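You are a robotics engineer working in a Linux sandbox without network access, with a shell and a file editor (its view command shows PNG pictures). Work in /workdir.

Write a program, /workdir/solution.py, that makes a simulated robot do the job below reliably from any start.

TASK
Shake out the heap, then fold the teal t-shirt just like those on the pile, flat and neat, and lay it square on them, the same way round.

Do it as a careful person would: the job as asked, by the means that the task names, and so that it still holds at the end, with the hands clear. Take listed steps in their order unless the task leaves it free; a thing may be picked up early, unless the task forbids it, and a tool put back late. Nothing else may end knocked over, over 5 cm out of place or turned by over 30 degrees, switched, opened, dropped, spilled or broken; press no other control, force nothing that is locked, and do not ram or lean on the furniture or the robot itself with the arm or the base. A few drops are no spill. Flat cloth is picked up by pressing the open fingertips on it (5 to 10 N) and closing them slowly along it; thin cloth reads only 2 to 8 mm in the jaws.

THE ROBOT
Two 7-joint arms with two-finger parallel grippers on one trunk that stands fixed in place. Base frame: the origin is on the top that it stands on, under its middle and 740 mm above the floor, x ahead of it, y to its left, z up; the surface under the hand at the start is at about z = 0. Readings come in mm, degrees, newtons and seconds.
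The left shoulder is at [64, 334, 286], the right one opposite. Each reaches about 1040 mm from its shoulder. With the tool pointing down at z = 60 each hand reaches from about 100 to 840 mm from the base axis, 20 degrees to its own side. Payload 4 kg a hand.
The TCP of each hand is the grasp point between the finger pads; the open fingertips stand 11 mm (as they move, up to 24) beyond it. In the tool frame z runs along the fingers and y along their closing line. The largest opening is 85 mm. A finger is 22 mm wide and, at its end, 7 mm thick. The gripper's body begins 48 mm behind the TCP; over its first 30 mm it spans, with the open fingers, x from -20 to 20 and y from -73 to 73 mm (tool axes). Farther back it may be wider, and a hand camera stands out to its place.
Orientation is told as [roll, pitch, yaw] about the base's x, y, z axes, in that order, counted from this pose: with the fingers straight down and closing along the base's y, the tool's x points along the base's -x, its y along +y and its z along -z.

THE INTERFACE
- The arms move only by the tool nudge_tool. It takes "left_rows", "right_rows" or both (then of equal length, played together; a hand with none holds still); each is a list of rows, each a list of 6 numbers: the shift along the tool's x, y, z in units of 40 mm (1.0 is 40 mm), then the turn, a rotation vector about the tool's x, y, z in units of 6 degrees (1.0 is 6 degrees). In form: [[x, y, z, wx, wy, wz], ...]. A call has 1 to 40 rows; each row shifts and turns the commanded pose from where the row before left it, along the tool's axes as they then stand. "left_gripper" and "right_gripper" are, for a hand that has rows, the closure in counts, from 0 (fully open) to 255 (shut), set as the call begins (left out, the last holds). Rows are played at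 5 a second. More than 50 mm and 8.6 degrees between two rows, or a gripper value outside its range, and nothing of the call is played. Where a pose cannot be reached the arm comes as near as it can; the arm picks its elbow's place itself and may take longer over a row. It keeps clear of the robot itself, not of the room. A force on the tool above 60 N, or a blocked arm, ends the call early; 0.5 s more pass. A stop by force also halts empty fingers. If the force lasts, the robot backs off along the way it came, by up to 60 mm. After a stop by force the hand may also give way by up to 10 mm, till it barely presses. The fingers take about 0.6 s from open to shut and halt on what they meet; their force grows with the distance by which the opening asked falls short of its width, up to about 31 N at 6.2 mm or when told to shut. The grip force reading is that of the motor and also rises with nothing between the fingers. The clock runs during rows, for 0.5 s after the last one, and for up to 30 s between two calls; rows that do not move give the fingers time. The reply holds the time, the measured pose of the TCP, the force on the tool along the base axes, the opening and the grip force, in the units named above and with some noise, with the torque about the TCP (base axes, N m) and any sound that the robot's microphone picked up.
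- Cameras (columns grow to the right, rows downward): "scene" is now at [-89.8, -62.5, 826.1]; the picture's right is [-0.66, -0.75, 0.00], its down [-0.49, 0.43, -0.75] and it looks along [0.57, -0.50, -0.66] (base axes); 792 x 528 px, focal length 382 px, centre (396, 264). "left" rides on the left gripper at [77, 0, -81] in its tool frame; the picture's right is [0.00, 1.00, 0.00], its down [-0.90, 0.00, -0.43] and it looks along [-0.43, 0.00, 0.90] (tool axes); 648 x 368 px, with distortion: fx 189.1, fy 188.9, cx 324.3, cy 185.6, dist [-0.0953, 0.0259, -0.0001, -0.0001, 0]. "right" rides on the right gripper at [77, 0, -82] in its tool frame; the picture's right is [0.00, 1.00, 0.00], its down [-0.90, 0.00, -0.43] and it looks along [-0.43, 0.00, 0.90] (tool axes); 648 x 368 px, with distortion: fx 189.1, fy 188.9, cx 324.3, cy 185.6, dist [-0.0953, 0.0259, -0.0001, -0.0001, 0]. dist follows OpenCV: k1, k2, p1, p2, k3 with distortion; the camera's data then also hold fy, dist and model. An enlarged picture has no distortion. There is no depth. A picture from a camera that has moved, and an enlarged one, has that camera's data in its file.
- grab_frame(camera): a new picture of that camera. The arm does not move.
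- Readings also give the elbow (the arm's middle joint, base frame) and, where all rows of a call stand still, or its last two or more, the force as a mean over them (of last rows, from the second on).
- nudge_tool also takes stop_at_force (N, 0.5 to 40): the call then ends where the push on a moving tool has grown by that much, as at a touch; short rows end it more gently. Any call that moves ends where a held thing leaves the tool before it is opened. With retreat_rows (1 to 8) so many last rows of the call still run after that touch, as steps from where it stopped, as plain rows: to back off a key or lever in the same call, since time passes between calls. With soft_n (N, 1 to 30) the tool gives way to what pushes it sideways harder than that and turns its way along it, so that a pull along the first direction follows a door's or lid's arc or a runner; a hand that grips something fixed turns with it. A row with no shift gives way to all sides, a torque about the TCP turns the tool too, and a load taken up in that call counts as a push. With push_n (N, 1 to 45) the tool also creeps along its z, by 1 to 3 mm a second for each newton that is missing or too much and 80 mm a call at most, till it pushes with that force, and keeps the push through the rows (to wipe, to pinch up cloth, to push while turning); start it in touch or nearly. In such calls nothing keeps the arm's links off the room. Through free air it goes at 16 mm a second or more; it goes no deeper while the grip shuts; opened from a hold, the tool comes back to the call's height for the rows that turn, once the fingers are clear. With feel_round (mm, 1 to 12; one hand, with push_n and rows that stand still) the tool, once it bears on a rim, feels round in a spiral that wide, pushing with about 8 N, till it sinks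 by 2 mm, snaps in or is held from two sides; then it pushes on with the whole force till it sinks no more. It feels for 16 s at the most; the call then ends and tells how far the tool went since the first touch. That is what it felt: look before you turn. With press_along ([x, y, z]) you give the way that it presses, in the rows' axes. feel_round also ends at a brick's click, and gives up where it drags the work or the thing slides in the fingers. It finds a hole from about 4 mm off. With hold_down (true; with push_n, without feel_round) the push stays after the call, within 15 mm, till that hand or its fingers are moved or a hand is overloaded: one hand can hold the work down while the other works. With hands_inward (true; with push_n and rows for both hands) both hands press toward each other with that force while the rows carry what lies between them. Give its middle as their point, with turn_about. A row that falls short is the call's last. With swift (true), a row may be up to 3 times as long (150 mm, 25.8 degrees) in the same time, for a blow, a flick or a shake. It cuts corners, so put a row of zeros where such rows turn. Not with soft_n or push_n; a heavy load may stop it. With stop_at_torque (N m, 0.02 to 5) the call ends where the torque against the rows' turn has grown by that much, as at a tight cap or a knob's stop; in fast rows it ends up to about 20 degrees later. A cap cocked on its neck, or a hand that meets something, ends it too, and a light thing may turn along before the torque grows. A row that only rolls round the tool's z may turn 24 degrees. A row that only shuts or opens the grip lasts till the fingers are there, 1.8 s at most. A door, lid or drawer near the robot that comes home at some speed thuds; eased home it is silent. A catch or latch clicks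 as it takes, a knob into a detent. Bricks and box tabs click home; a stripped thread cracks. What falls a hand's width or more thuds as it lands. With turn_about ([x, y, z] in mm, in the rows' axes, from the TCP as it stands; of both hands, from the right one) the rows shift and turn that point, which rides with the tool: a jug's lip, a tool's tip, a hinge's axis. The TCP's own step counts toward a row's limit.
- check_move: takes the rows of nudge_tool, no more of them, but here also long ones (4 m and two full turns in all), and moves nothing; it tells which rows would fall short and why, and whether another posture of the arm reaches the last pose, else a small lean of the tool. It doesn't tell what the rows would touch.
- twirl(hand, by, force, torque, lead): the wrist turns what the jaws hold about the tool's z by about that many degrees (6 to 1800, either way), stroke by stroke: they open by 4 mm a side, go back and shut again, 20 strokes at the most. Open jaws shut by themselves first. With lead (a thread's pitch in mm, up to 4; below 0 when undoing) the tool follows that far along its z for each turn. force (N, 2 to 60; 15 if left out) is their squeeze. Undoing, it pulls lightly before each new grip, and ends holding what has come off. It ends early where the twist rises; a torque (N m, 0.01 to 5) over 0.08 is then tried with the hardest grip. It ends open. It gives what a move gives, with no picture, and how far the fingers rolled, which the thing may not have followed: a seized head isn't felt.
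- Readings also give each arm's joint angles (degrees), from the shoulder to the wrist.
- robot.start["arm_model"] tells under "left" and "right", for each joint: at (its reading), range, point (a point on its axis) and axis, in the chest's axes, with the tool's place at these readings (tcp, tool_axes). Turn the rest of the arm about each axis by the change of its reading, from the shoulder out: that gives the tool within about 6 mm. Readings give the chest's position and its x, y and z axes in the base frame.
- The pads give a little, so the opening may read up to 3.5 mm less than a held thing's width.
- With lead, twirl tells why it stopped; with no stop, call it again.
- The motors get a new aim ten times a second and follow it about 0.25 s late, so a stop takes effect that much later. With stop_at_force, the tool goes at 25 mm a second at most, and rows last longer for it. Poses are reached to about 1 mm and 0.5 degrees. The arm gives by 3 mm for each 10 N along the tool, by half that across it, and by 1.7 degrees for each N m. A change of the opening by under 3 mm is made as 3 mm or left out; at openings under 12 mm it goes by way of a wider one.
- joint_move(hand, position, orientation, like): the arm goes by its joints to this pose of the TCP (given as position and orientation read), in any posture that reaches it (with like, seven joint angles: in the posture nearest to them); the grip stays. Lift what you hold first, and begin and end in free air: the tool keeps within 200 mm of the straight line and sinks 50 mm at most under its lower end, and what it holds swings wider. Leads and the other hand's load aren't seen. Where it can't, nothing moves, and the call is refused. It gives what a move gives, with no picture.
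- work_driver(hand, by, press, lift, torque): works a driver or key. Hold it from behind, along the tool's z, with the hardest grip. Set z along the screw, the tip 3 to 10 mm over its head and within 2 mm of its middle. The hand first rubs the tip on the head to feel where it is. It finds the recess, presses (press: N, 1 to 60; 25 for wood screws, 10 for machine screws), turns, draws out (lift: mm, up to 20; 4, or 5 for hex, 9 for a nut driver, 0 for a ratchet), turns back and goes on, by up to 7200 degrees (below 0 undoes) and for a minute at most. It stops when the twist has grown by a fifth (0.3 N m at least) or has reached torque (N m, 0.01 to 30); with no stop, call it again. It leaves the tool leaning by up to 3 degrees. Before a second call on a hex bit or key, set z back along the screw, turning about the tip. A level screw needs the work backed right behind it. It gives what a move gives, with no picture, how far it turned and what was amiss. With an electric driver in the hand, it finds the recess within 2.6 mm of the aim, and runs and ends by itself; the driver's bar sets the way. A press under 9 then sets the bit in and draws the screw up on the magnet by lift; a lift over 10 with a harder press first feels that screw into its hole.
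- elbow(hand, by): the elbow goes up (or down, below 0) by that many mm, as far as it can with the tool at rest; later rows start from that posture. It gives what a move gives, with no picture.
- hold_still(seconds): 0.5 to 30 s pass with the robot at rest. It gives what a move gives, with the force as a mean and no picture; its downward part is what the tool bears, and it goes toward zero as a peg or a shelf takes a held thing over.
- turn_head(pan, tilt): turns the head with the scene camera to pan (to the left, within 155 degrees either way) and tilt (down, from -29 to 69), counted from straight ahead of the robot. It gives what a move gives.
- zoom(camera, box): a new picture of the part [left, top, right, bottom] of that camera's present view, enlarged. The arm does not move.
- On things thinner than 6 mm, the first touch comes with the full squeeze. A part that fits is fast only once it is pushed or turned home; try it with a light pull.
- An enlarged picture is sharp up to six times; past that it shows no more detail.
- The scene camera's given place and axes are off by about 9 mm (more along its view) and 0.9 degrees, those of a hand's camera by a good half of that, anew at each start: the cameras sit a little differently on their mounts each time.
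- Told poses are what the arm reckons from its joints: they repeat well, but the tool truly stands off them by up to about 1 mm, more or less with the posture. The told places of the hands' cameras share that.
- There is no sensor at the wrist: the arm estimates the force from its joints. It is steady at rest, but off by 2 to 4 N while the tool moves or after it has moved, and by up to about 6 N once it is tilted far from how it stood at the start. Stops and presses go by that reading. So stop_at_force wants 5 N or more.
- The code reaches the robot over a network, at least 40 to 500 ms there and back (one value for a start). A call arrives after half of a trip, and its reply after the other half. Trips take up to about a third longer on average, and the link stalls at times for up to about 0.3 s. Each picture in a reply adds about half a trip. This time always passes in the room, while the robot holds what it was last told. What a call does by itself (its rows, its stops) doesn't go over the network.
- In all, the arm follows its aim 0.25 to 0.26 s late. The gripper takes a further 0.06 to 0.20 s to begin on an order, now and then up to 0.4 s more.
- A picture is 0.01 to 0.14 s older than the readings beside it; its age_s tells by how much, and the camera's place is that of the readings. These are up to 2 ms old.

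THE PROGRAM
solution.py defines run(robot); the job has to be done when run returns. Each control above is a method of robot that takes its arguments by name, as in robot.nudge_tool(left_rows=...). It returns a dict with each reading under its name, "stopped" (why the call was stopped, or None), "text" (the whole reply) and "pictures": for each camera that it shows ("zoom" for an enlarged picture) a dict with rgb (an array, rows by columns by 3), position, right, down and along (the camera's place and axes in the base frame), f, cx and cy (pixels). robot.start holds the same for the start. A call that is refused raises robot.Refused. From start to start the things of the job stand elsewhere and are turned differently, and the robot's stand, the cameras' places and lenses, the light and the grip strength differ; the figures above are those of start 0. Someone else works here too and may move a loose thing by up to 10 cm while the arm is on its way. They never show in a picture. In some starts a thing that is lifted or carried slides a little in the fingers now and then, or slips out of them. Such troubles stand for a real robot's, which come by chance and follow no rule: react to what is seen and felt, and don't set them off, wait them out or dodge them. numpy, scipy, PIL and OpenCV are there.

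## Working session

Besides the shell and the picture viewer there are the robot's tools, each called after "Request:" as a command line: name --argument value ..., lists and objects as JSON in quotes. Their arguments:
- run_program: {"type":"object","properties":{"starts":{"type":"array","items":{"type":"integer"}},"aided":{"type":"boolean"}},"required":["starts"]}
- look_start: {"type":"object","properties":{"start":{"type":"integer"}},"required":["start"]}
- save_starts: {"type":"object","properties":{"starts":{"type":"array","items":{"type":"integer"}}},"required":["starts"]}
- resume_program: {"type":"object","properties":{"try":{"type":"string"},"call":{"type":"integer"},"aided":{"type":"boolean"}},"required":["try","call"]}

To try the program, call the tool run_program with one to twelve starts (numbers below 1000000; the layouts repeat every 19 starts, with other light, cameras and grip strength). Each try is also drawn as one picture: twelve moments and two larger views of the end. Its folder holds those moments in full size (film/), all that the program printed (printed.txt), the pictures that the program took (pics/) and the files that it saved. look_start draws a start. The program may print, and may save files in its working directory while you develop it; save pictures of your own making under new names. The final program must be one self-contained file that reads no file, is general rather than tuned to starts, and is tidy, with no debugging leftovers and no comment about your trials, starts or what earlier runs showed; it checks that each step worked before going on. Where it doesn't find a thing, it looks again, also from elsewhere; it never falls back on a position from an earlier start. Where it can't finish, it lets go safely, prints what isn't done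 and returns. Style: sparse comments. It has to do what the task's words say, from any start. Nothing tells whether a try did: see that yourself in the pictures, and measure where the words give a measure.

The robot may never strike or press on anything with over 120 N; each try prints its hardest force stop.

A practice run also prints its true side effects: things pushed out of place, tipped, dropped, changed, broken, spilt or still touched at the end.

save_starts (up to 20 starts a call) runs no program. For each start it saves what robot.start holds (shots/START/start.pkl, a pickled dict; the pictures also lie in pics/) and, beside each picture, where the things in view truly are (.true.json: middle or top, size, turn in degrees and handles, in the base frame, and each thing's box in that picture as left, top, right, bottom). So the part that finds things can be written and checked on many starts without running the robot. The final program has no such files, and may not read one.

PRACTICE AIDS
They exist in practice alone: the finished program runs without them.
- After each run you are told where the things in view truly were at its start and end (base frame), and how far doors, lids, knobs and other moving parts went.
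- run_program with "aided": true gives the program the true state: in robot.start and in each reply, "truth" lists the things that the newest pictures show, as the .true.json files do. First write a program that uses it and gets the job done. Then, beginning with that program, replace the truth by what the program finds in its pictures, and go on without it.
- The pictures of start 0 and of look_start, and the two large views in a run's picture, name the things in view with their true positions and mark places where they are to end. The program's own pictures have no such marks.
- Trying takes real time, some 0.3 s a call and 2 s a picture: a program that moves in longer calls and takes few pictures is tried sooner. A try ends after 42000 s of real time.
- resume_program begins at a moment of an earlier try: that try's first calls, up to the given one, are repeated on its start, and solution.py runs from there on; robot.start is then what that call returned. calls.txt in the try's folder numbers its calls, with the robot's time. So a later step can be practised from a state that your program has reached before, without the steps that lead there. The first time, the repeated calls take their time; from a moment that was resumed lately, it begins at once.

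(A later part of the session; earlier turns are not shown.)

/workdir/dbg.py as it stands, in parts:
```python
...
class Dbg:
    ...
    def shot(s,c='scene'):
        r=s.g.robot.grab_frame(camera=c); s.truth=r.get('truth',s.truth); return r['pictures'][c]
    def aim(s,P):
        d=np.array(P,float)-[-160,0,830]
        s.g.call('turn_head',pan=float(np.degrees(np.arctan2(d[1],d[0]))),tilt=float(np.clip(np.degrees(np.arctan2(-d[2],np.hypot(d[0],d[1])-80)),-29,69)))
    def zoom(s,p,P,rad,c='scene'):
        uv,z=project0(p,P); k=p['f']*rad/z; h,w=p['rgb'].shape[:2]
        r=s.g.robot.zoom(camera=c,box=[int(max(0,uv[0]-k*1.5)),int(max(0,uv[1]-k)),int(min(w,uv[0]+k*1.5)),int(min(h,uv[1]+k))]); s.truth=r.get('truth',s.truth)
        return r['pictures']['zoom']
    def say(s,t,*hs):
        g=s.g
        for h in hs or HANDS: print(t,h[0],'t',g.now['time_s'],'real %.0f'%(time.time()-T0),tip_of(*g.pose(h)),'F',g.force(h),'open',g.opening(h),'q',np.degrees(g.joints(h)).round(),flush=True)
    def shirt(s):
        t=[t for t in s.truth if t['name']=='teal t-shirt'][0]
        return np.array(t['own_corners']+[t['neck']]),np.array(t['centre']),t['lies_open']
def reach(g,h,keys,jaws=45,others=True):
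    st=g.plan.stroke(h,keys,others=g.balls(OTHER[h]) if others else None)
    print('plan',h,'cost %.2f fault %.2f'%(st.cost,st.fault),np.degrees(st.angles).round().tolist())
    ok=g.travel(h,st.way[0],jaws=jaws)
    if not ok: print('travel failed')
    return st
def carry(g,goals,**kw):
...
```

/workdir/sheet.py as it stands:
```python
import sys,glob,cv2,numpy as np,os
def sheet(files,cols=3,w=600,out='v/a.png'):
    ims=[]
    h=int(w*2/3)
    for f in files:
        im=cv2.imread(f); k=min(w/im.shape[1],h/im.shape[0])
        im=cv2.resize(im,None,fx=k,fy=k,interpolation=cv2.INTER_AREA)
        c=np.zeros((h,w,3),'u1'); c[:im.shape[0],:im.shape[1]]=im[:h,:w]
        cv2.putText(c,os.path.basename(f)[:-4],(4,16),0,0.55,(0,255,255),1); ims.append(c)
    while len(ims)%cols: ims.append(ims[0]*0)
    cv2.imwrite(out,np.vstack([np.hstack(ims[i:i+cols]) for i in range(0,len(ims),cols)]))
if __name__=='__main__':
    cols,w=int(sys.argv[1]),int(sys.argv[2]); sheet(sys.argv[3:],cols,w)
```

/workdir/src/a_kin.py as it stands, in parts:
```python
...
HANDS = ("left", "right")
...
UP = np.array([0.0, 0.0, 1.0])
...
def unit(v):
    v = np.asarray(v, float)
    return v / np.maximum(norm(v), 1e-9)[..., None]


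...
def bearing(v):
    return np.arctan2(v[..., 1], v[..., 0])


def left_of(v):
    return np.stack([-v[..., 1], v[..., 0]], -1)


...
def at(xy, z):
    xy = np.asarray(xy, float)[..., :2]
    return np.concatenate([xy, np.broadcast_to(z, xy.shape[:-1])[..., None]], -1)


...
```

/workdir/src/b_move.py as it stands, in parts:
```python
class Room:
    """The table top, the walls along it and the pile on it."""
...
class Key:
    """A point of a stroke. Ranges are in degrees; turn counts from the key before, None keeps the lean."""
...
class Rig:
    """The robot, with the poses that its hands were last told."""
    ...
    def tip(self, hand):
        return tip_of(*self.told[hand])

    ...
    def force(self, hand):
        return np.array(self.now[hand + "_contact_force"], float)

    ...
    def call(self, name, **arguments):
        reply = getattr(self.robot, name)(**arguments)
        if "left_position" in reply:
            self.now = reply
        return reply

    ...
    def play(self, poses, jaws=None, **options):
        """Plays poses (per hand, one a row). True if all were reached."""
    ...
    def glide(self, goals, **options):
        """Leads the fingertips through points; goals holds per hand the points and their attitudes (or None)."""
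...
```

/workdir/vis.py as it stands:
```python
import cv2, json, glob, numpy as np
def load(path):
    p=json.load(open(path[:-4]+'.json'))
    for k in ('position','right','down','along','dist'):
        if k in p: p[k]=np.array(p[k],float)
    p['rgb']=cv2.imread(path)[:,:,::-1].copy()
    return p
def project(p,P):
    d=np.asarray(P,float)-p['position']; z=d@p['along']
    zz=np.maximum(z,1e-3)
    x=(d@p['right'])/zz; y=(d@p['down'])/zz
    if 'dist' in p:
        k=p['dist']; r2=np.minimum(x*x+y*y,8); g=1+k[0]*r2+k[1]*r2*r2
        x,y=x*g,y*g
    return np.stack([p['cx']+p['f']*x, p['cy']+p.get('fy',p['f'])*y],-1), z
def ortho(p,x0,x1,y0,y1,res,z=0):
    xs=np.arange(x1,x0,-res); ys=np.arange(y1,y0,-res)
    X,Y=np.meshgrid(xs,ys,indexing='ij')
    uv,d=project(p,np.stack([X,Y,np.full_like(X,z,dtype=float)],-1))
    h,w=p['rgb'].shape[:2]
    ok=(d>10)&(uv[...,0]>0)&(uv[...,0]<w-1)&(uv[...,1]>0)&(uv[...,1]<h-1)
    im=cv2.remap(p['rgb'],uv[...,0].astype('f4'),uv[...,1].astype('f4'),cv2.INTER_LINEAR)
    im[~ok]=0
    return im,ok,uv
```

View /workdir/v/a.png

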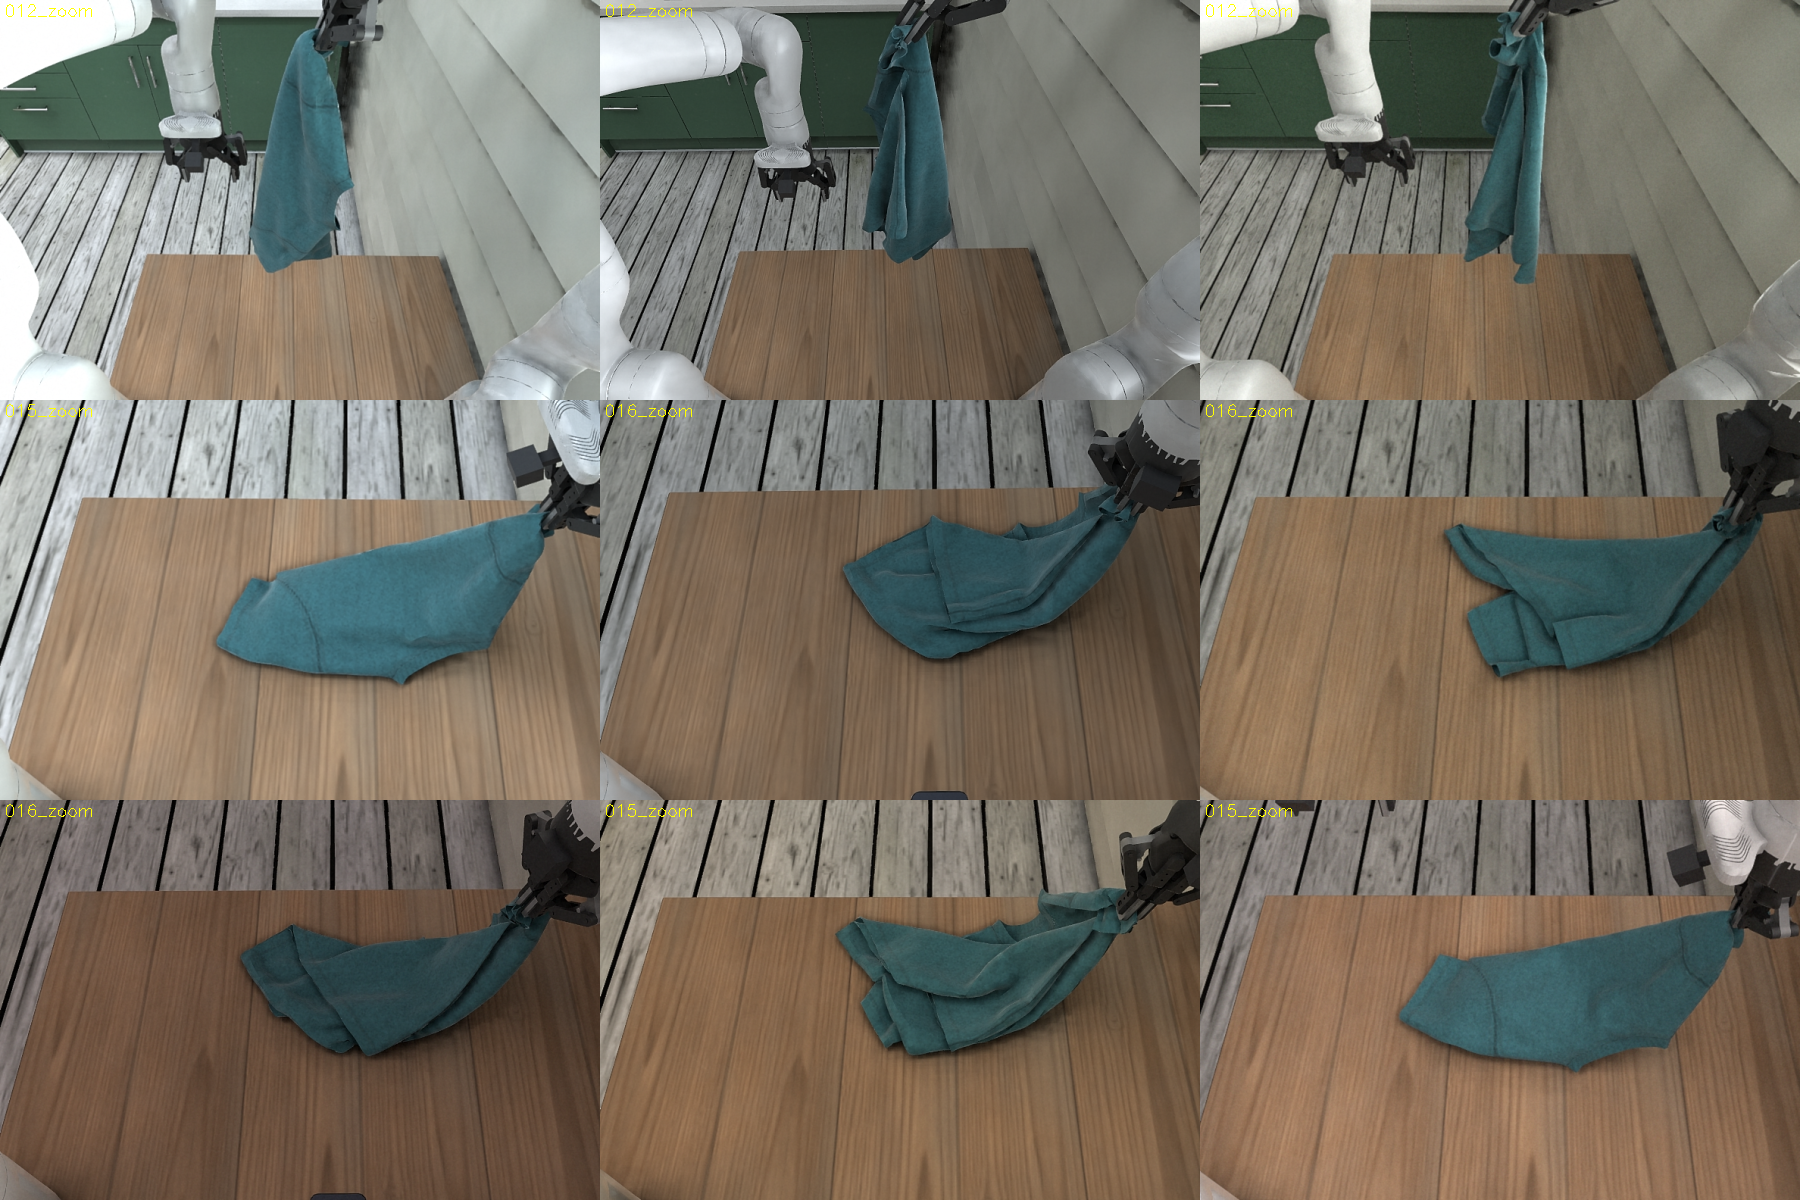

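```bash
cd /workdir; cat >> dbg.py <<'E'
_LOG=open('log.txt','w')
_print=print
def print(*a,**k):
    k.pop('flush',None); _print(*a,file=_LOG,flush=True,**k)
def room10():
    ax=np.array([[.707,-.707],[.707,.707]]); return Room(np.array([-45.,65])@ax,ax,np.array([725.,405]),[(-ax[1],345)])
def shut(g,hands,jaws=0,n=3):
    P={}
    for h in hands:
        p,R=g.told[h]; P[h]=(p+np.outer(np.arange(1,n+1)*0.5,UP),np.tile(R,(n,1,1)))
    g.play(P,jaws=jaws)
ANY=dict(turn=(-150,150),lean=(-85,85),roll=(-60,60))
E
cat > exp.py <<'E'
def run(robot):
    g=Rig(robot); d=Dbg(g); g.plan.room=room10()
    rng=np.random.default_rng(int(robot.start['pictures']['scene']['f']*10))
    C,mid,_=d.shirt()
    c=C[2]*0.88+0.12*mid
    yaw=np.degrees(bearing(mid-c))
    d.aim([450,-150,0])
    st=reach(g,'left',[Key(at(c,140),turn=yaw,lean=(-30,30)),Key(at(c,0))])
    reach(g,'right',[Key([520,-480,330],turn=(-180,180),lean=(-30,30)),Key([520,-480,300])])
    g.glide({'left':(at(c,2),None)}); shut(g,['left']); d.say('shut','left')
    tw=rng.uniform(-90,90)
    carry(g,{'left':[Key(at(c,100)),Key([470,-300,520],turn=(tw-40,tw+40),lean=(-85,85),roll=(-60,60)),Key([470,-270,400],turn=(-20,20),lean=(-85,85),roll=(-60,60)),Key([470,60,230],turn=(-60,60),lean=(-85,85),roll=(-60,60))]},speed=300); d.say('tail','left')
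    p=d.shot(); d.zoom(p,[470,-150,0],250); C,mid,_=d.shirt(); print(C)
    c=C[3]+unit(mid-C[3])*[15,15,0]; yaw=np.degrees(bearing(mid-c))
    st=reach(g,'right',[Key(at(c,140),turn=yaw,lean=(-30,30)),Key(at(c,0))])
    d.shot('right')
    g.glide({'right':(at(c,1),None)}); shut(g,['right']); d.say('shut')
    W=400; y0=-170
    carry(g,{'right':[Key(at(c,100)),Key([560,y0-W/2,470],turn=(-40,40),lean=(-85,85),roll=(-60,60))],'left':[Key(g.tip('left')+[0,0,60]),Key([560,y0+W/2,470],turn=(-90,90),lean=(-85,85),roll=(-60,60))]},speed=300); d.say('up')
    p=d.shot(); print(d.shirt())
    for i in range(4):
        g.glide({'left':(g.tip('left')+[0,8,0],None),'right':(g.tip('right')-[0,8,0],None)}); W+=16; d.say('wide %d'%W)
        if g.force('right')[1]-g.force('left')[1]>7: break
    p=d.shot(); d.zoom(p,[560,y0,280],300); print(d.shirt())
    F=dict(turn=(-30,30),lean=(-85,85),roll=(-60,60))
    carry(g,{h:[Key([650,y0+s*W/2,340],**F),Key([560,y0+s*W/2,230],**F),Key([400,y0+s*W/2,80],**F),Key([290,y0+s*W/2,15],**F)] for h,s in (('left',1),('right',-1))}); d.say('laid')
    shut(g,HANDS,45)
    g.glide({h:(g.tip(h)+[0,0,120],None) for h in HANDS}); d.say('off')
    reach(g,'right',[Key([420,-560,400],turn=(-180,180),lean=(-30,30)),Key([420,-560,380])])
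    reach(g,'left',[Key([420,400,400],turn=(-180,180),lean=(-30,30)),Key([420,400,380])])
    d.say('away')
    p=d.shot(); d.zoom(p,[450,-170,0],260); print(d.shirt())
    g.call('hold_still',seconds=3); d.say('still','right')
E
cat src/a_kin.py src/b_move.py dbg.py exp.py > solution.py
```

```text
(no output)
```

Request:
run_program --starts '[10,29,48,67,86,105,124,143]' --aided true

```text
start 10: the program ran to its end; ended at 62 s after 29 calls; force stops 0; side effects: none; picture: runs/010_start10/film.png
truly, at the start (base frame, mm): teal t-shirt middle [485.0, -241.0, 32.0], its own corners (two of the hem, then the upper outer ends) [[545.0, -188.0, 1.0], [492.0, -239.0, 1.0], [387.0, -190.0, 1.0], [574.0, -269.0, 1.0]], the middle of its top edge [403.0, -271.0, 5.0], 20% lying open
truly, at the end (base frame, mm): teal t-shirt middle [323.0, -161.0, 10.0], its own corners (two of the hem, then the upper outer ends) [[331.0, -380.0, 2.0], [514.0, -134.0, 12.0], [275.0, 54.0, 2.0], [279.0, -346.0, 5.0]], the middle of its top edge [374.0, -132.0, 6.0], 48% lying open

start 29: the program ran to its end; ended at 81 s after 32 calls; force stops 0; side effects: none; picture: runs/010_start29/film.png
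truly, at the start (base frame, mm): teal t-shirt middle [486.0, -240.0, 32.0], its own corners (two of the hem, then the upper outer ends) [[545.0, -187.0, 1.0], [492.0, -238.0, 1.0], [387.0, -189.0, 1.0], [575.0, -268.0, 1.0]], the middle of its top edge [404.0, -271.0, 5.0], 20% lying open
truly, at the end (base frame, mm): teal t-shirt middle [324.0, -212.0, 12.0], its own corners (two of the hem, then the upper outer ends) [[342.0, -380.0, 3.0], [505.0, -163.0, 13.0], [347.0, 26.0, 16.0], [290.0, -410.0, 20.0]], the middle of its top edge [370.0, -177.0, 6.0], 42% lying open

start 48: the program ran to its end; ended at 63 s after 30 calls; force stops 0; side effects: none; picture: runs/010_start48/film.png
truly, at the start (base frame, mm): teal t-shirt middle [485.0, -241.0, 32.0], its own corners (two of the hem, then the upper outer ends) [[545.0, -188.0, 1.0], [492.0, -239.0, 1.0], [387.0, -190.0, 1.0], [574.0, -269.0, 1.0]], the middle of its top edge [403.0, -271.0, 5.0], 20% lying open
truly, at the end (base frame, mm): teal t-shirt middle [340.0, -149.0, 9.0], its own corners (two of the hem, then the upper outer ends) [[448.0, -358.0, 2.0], [548.0, -61.0, 3.0], [279.0, 63.0, 1.0], [274.0, -349.0, 1.0]], the middle of its top edge [362.0, -133.0, 6.0], 58% lying open

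start 67: the program ran to its end; ended at 62 s after 30 calls; force stops 0; side effects: none; picture: runs/010_start67/film.png
truly, at the start (base frame, mm): teal t-shirt middle [485.0, -241.0, 32.0], its own corners (two of the hem, then the upper outer ends) [[545.0, -188.0, 1.0], [492.0, -239.0, 1.0], [387.0, -190.0, 1.0], [574.0, -269.0, 1.0]], the middle of its top edge [403.0, -271.0, 5.0], 20% lying open
truly, at the end (base frame, mm): teal t-shirt middle [321.0, -213.0, 10.0], its own corners (two of the hem, then the upper outer ends) [[392.0, -429.0, 2.0], [487.0, -150.0, 2.0], [312.0, 48.0, 1.0], [294.0, -412.0, 6.0]], the middle of its top edge [364.0, -178.0, 6.0], 48% lying open

start 86: the program ran to its end; ended at 69 s after 33 calls; force stops 0; side effects: none; picture: runs/010_start86/film.png
truly, at the start (base frame, mm): teal t-shirt middle [486.0, -240.0, 32.0], its own corners (two of the hem, then the upper outer ends) [[545.0, -187.0, 1.0], [492.0, -238.0, 1.0], [387.0, -189.0, 1.0], [575.0, -268.0, 1.0]], the middle of its top edge [404.0, -271.0, 5.0], 20% lying open
truly, at the end (base frame, mm): teal t-shirt middle [343.0, -137.0, 10.0], its own corners (two of the hem, then the upper outer ends) [[477.0, -320.0, 2.0], [525.0, -6.0, 12.0], [292.0, 74.0, 29.0], [279.0, -362.0, 1.0]], the middle of its top edge [356.0, -137.0, 6.0], 55% lying open

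start 105: the program ran to its end; ended at 70 s after 28 calls; force stops 0; side effects: none; picture: runs/010_start105/film.png
truly, at the start (base frame, mm): teal t-shirt middle [486.0, -240.0, 32.0], its own corners (two of the hem, then the upper outer ends) [[545.0, -187.0, 1.0], [492.0, -238.0, 1.0], [387.0, -189.0, 1.0], [575.0, -268.0, 1.0]], the middle of its top edge [404.0, -271.0, 5.0], 20% lying open
truly, at the end (base frame, mm): teal t-shirt middle [315.0, -152.0, 14.0], its own corners (two of the hem, then the upper outer ends) [[282.0, -393.0, 12.0], [408.0, -204.0, 2.0], [323.0, 51.0, 32.0], [289.0, -316.0, 17.0]], the middle of its top edge [341.0, -87.0, 2.0], 28% lying open

start 124: the program ran to its end; ended at 56 s after 28 calls; force stops 0; side effects: none; picture: runs/010_start124/film.png
truly, at the start (base frame, mm): teal t-shirt middle [485.0, -241.0, 32.0], its own corners (two of the hem, then the upper outer ends) [[545.0, -188.0, 1.0], [492.0, -239.0, 1.0], [387.0, -190.0, 1.0], [574.0, -269.0, 1.0]], the middle of its top edge [403.0, -271.0, 5.0], 20% lying open
truly, at the end (base frame, mm): teal t-shirt middle [321.0, -126.0, 13.0], its own corners (two of the hem, then the upper outer ends) [[287.0, -361.0, 8.0], [402.0, -174.0, 12.0], [285.0, 32.0, 14.0], [283.0, -295.0, 9.0]], the middle of its top edge [409.0, -81.0, 3.0], 31% lying open

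start 143: the program ran to its end; ended at 58 s after 29 calls; force stops 0; side effects: none; picture: runs/010_start143/film.png
truly, at the start (base frame, mm): teal t-shirt middle [486.0, -240.0, 32.0], its own corners (two of the hem, then the upper outer ends) [[545.0, -187.0, 1.0], [492.0, -238.0, 1.0], [387.0, -189.0, 1.0], [575.0, -268.0, 1.0]], the middle of its top edge [404.0, -271.0, 5.0], 20% lying open
truly, at the end (base frame, mm): teal t-shirt middle [326.0, -191.0, 9.0], its own corners (two of the hem, then the upper outer ends) [[409.0, -393.0, 2.0], [507.0, -132.0, 2.0], [303.0, 67.0, 2.0], [287.0, -390.0, 13.0]], the middle of its top edge [377.0, -155.0, 6.0], 52% lying open
```

```bash
cd /workdir; cat runs/010_start10/log.txt; python3 sheet.py 4 480 $(for s in runs/010_start*; do ls $s/pics/*zoom.png | tail -2; done)
```

```text
plan left cost 0.00 fault 0.00 [[-27.0, -0.0, 0.0], [-27.0, -0.0, 0.0]]
plan right cost 0.00 fault 0.00 [[108.0, 0.0, 0.0], [108.0, 0.0, 0.0]]
shut l t 14.7 real 107 [ 398.8 -195.8    3.7] F [-0.9  1.8  2.4] open 6.0 q [ 55.  59.  -5.  64.   5.  57. 148.]
tail l t 20.5 real 191 [470.3  60.8 229.9] F [-1.  -0.3  0.8] open 4.4 q [ 29.  32.   2.  73.  -8.  82. 166.]
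[[ 513. -152.    2.]
 [ 423.  -70.   11.]
 [ 453.   66.  232.]
 [ 469. -236.    2.]
 [ 534.   -6.   45.]]
plan right cost 0.00 fault 0.00 [[265.0, -0.0, 0.0], [265.0, -0.0, 0.0]]
shut l t 33.1 real 392 [470.5  60.8 230.1] F [ 0.9  1.  -0.3] open 4.4 q [ 29.  32.   2.  73.  -8.  82. 166.]
shut r t 33.1 real 392 [ 471.1 -221.9    3.8] F [ 1.2 -0.8  3. ] open 6.8 q [ 15.  40.  -0. 110.   1.  30.  69.]
up l t 37.3 real 467 [560.5  31.6 469.7] F [-0.4  0.   0.9] open 4.4 q [ 32.  31.   3.  31.  -1. 103. 155.]
up r t 37.3 real 467 [ 557.6 -369.3  470.1] F [-0.6  0.3 -0.9] open 6.4 q [ -5.  24.   3.  42.  -4. 107.  90.]
(array([[ 540., -371.,  404.],
       [ 572., -148.,  241.],
       [ 543.,   34.,  466.],
       [ 557., -383.,  468.],
       [ 606., -156.,  401.]]), array([ 568., -189.,  437.]), 0.19)
wide 416 l t 38.6 real 489 [560.2  39.2 469.8] F [-0.5 -1.9 -0.4] open 4.4 q [ 31.  30.   3.  32.  -1. 102. 156.]
wide 416 r t 38.6 real 489 [ 558.3 -377.   471. ] F [ 1.3  3.2 -0.7] open 6.4 q [ -6.  24.   3.  42.  -4. 107.  91.]
wide 432 l t 39.5 real 504 [560.1  45.8 469.9] F [-0.8 -4.4  0. ] open 4.4 q [ 31.  29.   3.  34.  -1. 102. 157.]
wide 432 r t 39.5 real 504 [ 557.7 -384.   470.5] F [-0.5  4.  -0.4] open 6.4 q [ -6.  24.   3.  42.  -4. 107.  92.]
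(array([[ 554., -397.,  404.],
       [ 579., -145.,  254.],
       [ 543.,   48.,  466.],
       [ 557., -397.,  468.],
       [ 604., -159.,  417.]]), array([ 567., -191.,  445.]), 0.2)
laid l t 44.2 real 576 [292.1  47.7  15.3] F [-0.3 -4.   2. ] open 4.4 q [ 36.  36.  -8. 119. -10.  28. 150.]
laid r t 44.2 real 576 [ 289.1 -384.2   15.8] F [1.4 4.5 0.2] open 6.4 q [-16.  30.   3. 137. -12.  23. 129.]
off l t 48.2 real 590 [289.9  47.3 137. ] F [ 0.3 -0.1  0.3] open 45.2 q [ 37.  20.  -7. 112.  -9.  50. 146.]
off r t 48.2 real 590 [ 288.1 -384.2  137.1] F [ 1.1 -1.3 -1.2] open 45.2 q [-13.  10.   6. 128.  -5.  51. 122.]
plan right cost 0.00 fault 0.00 [[230.0, -0.0, 0.0], [230.0, -0.0, 0.0]]
plan left cost 0.00 fault 0.00 [[47.0, 0.0, 0.0], [47.0, 0.0, 0.0]]
away l t 57.3 real 596 [420.5 399.9 399.8] F [0.  0.2 0.9] open 45.2 q [ -8.   7.   5.  77.  -1.  96. 145.]
away r t 57.3 real 596 [ 419.9 -560.1  399.9] F [ 0.6  1.  -0.9] open 45.2 q [-31.  16.   2.  66.   0.  98.  82.]
(array([[ 331., -380.,    2.],
       [ 514., -134.,   12.],
       [ 275.,   54.,    2.],
       [ 279., -346.,    5.],
       [ 374., -132.,    6.]]), array([ 323., -161.,   10.]), 0.48)
still r t 61.6 real 599 [ 419.9 -560.1  400. ] F [ 0.9  0.9 -0.9] open 45.2 q [-31.  16.   2.  66.   0.  98.  82.]
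```

View /workdir/v/a.png

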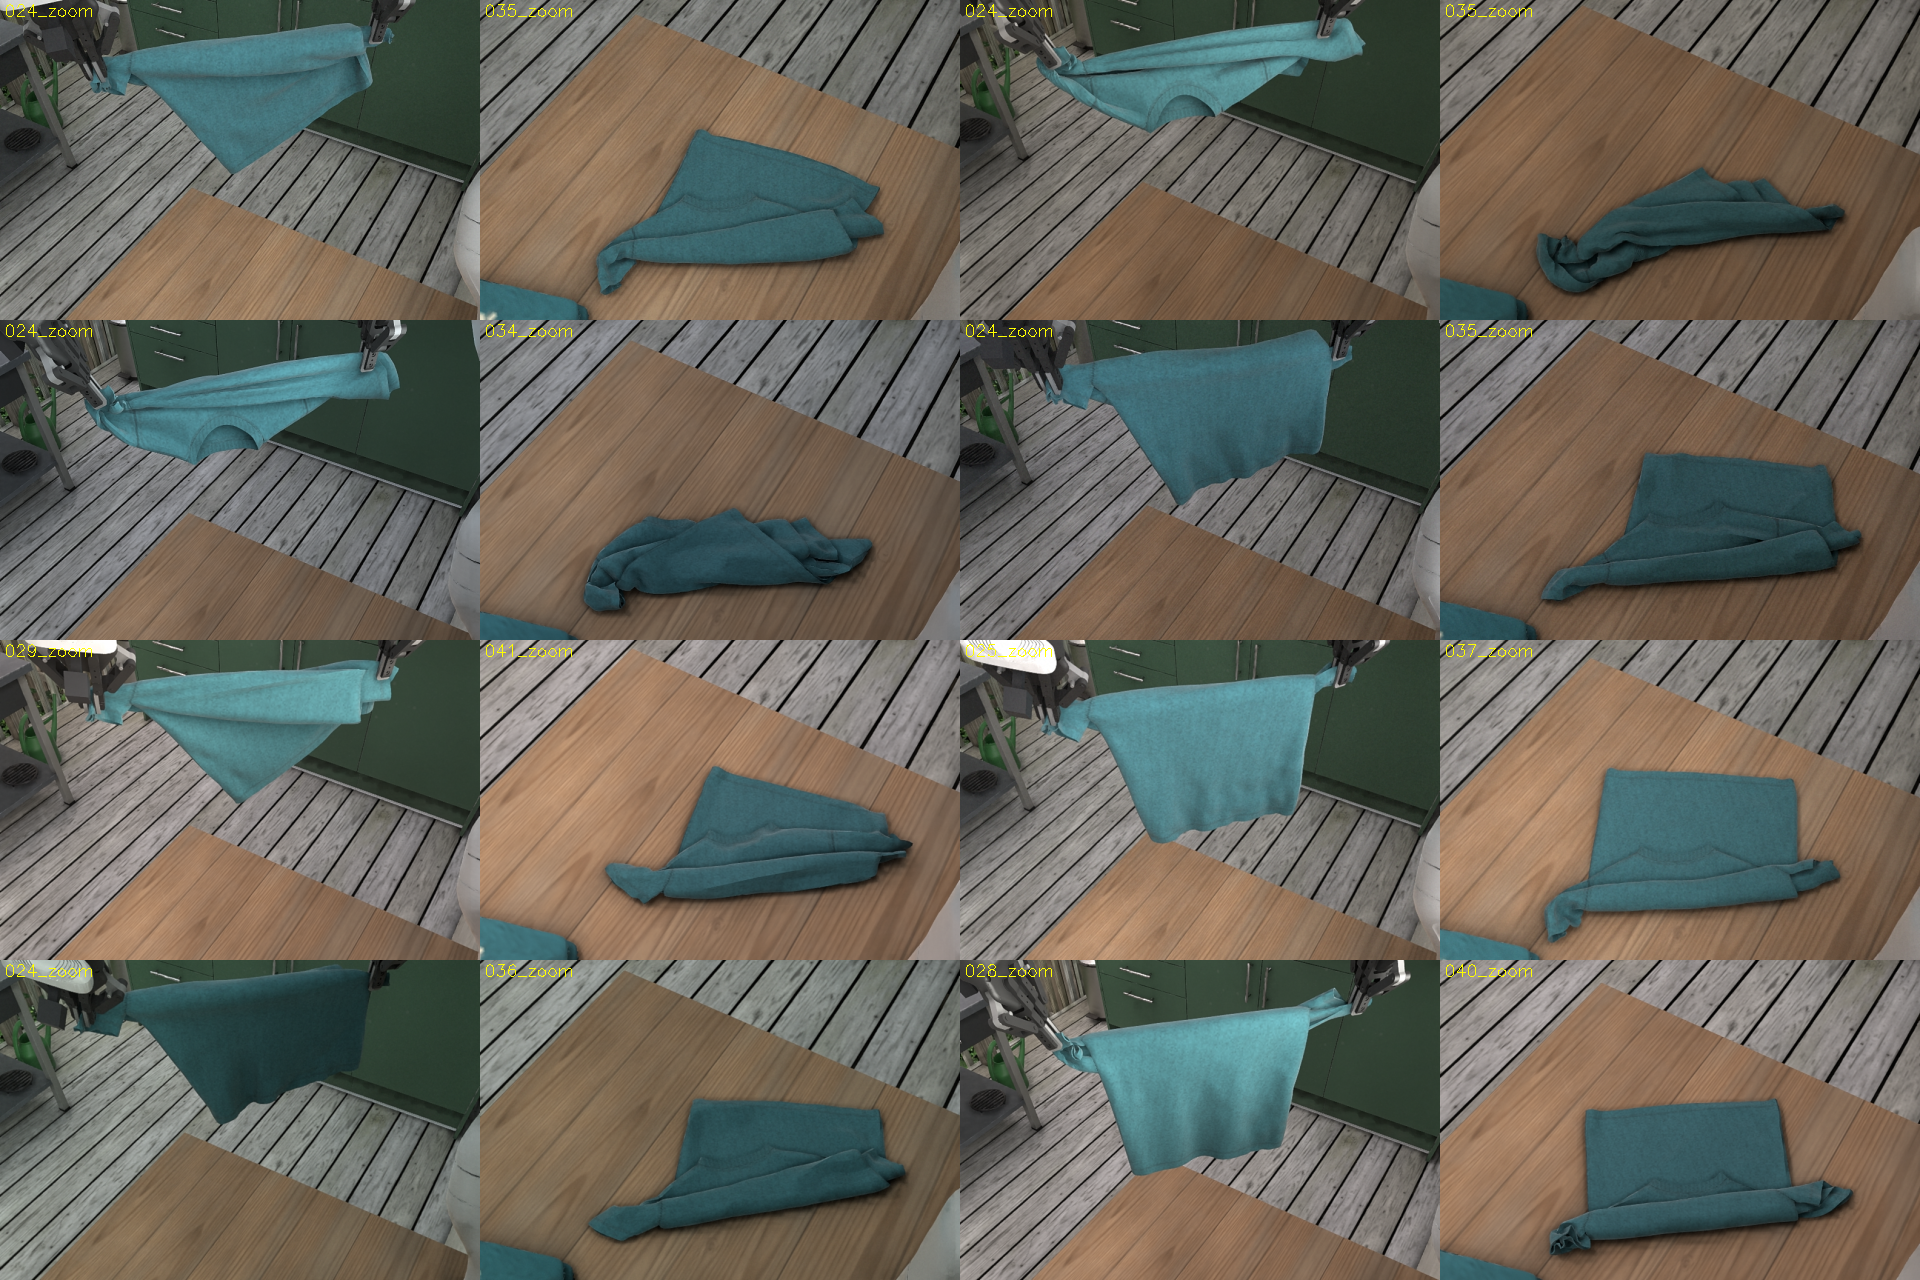

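```bash
cd /workdir; tail -3 runs/010_start48/calls.txt; cat >> dbg.py <<'E'
_model=None
def resumed(robot):
    if 'arm_model' not in robot.start:
        print('start keys',list(robot.start))
        r=robot.hold_still(seconds=0.5)
        s=pickle.load(open('/workdir/shots/0/start.pkl','rb'))
        robot.start=dict(r,arm_model=s['arm_model'])
def park(g,L=(420,400,400),R=(420,-560,400)):
    for h,p in (('right',R),('left',L)):
        reach(g,h,[Key(p,turn=(-180,180),lean=(-30,30)),Key(np.array(p)-[0,0,20])])
F=dict(turn=(-30,30),lean=(-85,85),roll=(-60,60))
E
cat > exp.py <<'E'
def run(robot):
    resumed(robot)
    g=Rig(robot); d=Dbg(g); g.plan.room=room10()
    d.shot(); C,mid,_=d.shirt()
    e=unit((C[1]-C[0])[:2]); n=left_of(e); n*=np.sign(n@(mid-C[0])[:2])
    pts={'left':C[1][:2]-e*16+n*14,'right':C[0][:2]+e*16+n*14}
    yaw=np.degrees(bearing(n))
    for h in HANDS: reach(g,h,[Key(at(pts[h],130),turn=yaw,lean=(-30,30)),Key(at(pts[h],0))],jaws=30)
    g.glide({h:(at(pts[h],0),None) for h in HANDS}); d.say('down'); shut(g,HANDS); d.say('shut')
    d.shot('left'); d.shot('right')
    W=275; y0=-170
    S=(('left',1),('right',-1))
    carry(g,{h:[Key(at(pts[h],100)),Key([560,y0+s*W/2,520],**F)] for h,s in S},speed=300); d.say('up')
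    p=d.shot(); d.zoom(p,[560,y0,280],300); print(d.shirt())
    carry(g,{h:[Key([300,y0+s*W/2,500],**F),Key([260,y0+s*W/2,400],**F),Key([400,y0+s*W/2,230],**F),Key([560,y0+s*W/2,80],**F),Key([680,y0+s*W/2,10],**F)] for h,s in S}); d.say('laid')
    shut(g,HANDS,45)
    g.glide({h:(g.tip(h)+[0,0,120],None) for h in HANDS}); d.say('off')
    park(g)
    p=d.shot(); d.zoom(p,[450,-170,0],260); print(d.shirt())
    g.call('hold_still',seconds=1); d.say('still','right')
E
cat src/a_kin.py src/b_move.py dbg.py exp.py > solution.py
```

```text
28 59.8 s grab_frame
29 59.9 s zoom
30 63.4 s hold_still
```

Request:
resume_program --try "010_start48" --call 30 --aided true

```text
start 48: the program ran to its end; ended at 105 s after 22 calls; force stops 0; side effects: none; picture: runs/011_start48/film.png
truly, at the start (base frame, mm): teal t-shirt middle [485.0, -241.0, 32.0], its own corners (two of the hem, then the upper outer ends) [[545.0, -188.0, 1.0], [492.0, -239.0, 1.0], [387.0, -190.0, 1.0], [574.0, -269.0, 1.0]], the middle of its top edge [403.0, -271.0, 5.0], 20% lying open
truly, at the end (base frame, mm): teal t-shirt middle [328.0, -171.0, 19.0], its own corners (two of the hem, then the upper outer ends) [[233.0, -252.0, 2.0], [232.0, -32.0, 13.0], [380.0, 17.0, 2.0], [328.0, -379.0, 3.0]], the middle of its top edge [353.0, -175.0, 2.0], 32% lying open
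```

```bash
cd /workdir; r=$(ls -d runs/011*); echo $r; cat $r/log.txt; ls $r/pics/*.png | tail -8
```

```text
runs/011_start48
plan left cost 0.00 fault 0.00 [[161.0, 0.0, 0.0], [161.0, 0.0, 0.0]]
plan right cost 0.00 fault 0.00 [[341.0, -0.0, 0.0], [341.0, -0.0, 0.0]]
down l t 77.0 real 429 [530.1 -72.4   0.9] F [0.  1.8 1.7] open 30.1 q [ 41.  58.   0.  66.  -0.  56. -22.]
down r t 77.0 real 429 [ 441.2 -338.2    1.4] F [ 1.1 -0.1  3.5] open 30.1 q [ -6.  37.  -6. 119.   9.  24. 154.]
shut l t 78.5 real 445 [529.3 -73.    1.8] F [-1.5  1.1  1.8] open 2.5 q [ 41.  58.   0.  66.  -0.  56. -22.]
shut r t 78.5 real 445 [ 442.  -337.1    2.4] F [ 2.  -0.1  1.4] open 3.1 q [ -6.  37.  -6. 119.   9.  24. 154.]
up l t 82.0 real 485 [557.7 -31.8 519.5] F [-0.7 -0.4 -2.5] open 2.5 q [ 43.  28.   4.  32.   8.  94. -21.]
up r t 82.0 real 485 [ 557.9 -307.7  519.9] F [-2.2  0.3 -2.9] open 3.1 q [  1.  19. -13.  41.  13. 105. 154.]
(array([[ 570., -313.,  524.],
       [ 572.,  -34.,  524.],
       [ 591.,   -6.,  200.],
       [ 552., -338.,  197.],
       [ 551., -176.,  121.]]), array([ 542., -173.,  321.]), 0.18)
carry short stopped in row 7 (right hand): the arm was blocked (upper arm on something outside); the commanded pose is now the measured one
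laid l t 84.5 real 505 [333.6 -31.8 500.8] F [-0.6  1.  -3. ] open 2.5 q [ 61.   7.  -1.  63.  13.  92. -50.]
laid r t 84.5 real 505 [ 337.5 -305.6  499.4] F [-1.5  0.2 -0.5] open 2.8 q [-16.  -8.  -5.  75. -13. 106. 156.]
off l t 87.7 real 521 [334.9 -31.4 582.8] F [-0.6  2.1 -1.6] open 45.3 q [ 62.  14.  -1.  36.  15. 110. -46.]
off r t 87.7 real 521 [ 337.4 -305.8  562.1] F [-1.   1.5 -1.3] open 45.0 q [ 11.  -4.  17.  59. -12. 118. 149.]
plan right cost 0.00 fault 0.00 [[102.0, -0.0, 0.0], [102.0, -0.0, 0.0]]
plan left cost 0.00 fault 0.00 [[90.0, 0.0, 0.0], [90.0, 0.0, 0.0]]
(array([[ 233., -252.,    2.],
       [ 232.,  -32.,   13.],
       [ 380.,   17.,    2.],
       [ 328., -379.,    3.],
       [ 353., -175.,    2.]]), array([ 328., -171.,   19.]), 0.32)
still r t 105.4 real 533 [ 419.8 -560.   399.7] F [-1.2  0.3 -4.2] open 45.0 q [-32.  16.   1.  66.  -0.  98. -44.]
runs/011_start48/pics/041_scene.png
runs/011_start48/pics/050_left.png
runs/011_start48/pics/051_right.png
runs/011_start48/pics/054_scene.png
runs/011_start48/pics/055_zoom.png
runs/011_start48/pics/066_scene.png
runs/011_start48/pics/067_zoom.png
```

```bash
cd /workdir; ls runs/011_start48/film; python3 - <<'E'
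from vis import *
best=None
for f in sorted(glob.glob('runs/005_start10/pics/*scene.png'))[1:]:
    p=load(f); im,ok,uv=ortho(p,-1000,1000,-1000,1000,2.)
    sc=np.where(ok,-np.abs(uv[...,0]-396),-1e9)
    if best is None: best=sc;out=im
    else:
        m=sc>best; out[m]=im[m]; best=np.maximum(best,sc)
out=out[:,:,::-1].copy()
px=lambda p:(int((1000-p[1])/2),int((1000-p[0])/2))
ax=np.array([[.707,-.707],[.707,.707]]); c=np.array([-45.,65])@ax
P=[c+np.array([a*725,b*405])@ax for a,b in ((1,1),(1,-1),(-1,-1),(-1,1))]
cv2.polylines(out,[np.array([px(p) for p in P])],True,(0,0,255),1)
cv2.imwrite('v/b.png',out)
E
python3 sheet.py 2 900 v/b.png runs/011_start48/pics/055_zoom.png runs/011_start48/film/0[56]*.png
```

```text
00_0s.png
01_14s.png
02_20s.png
03_36s.png
04_48s.png
05_60s.png
06_63s.png
07_76s.png
08_82s.png
09_94s.png
10_100s.png
11_105s.png
```

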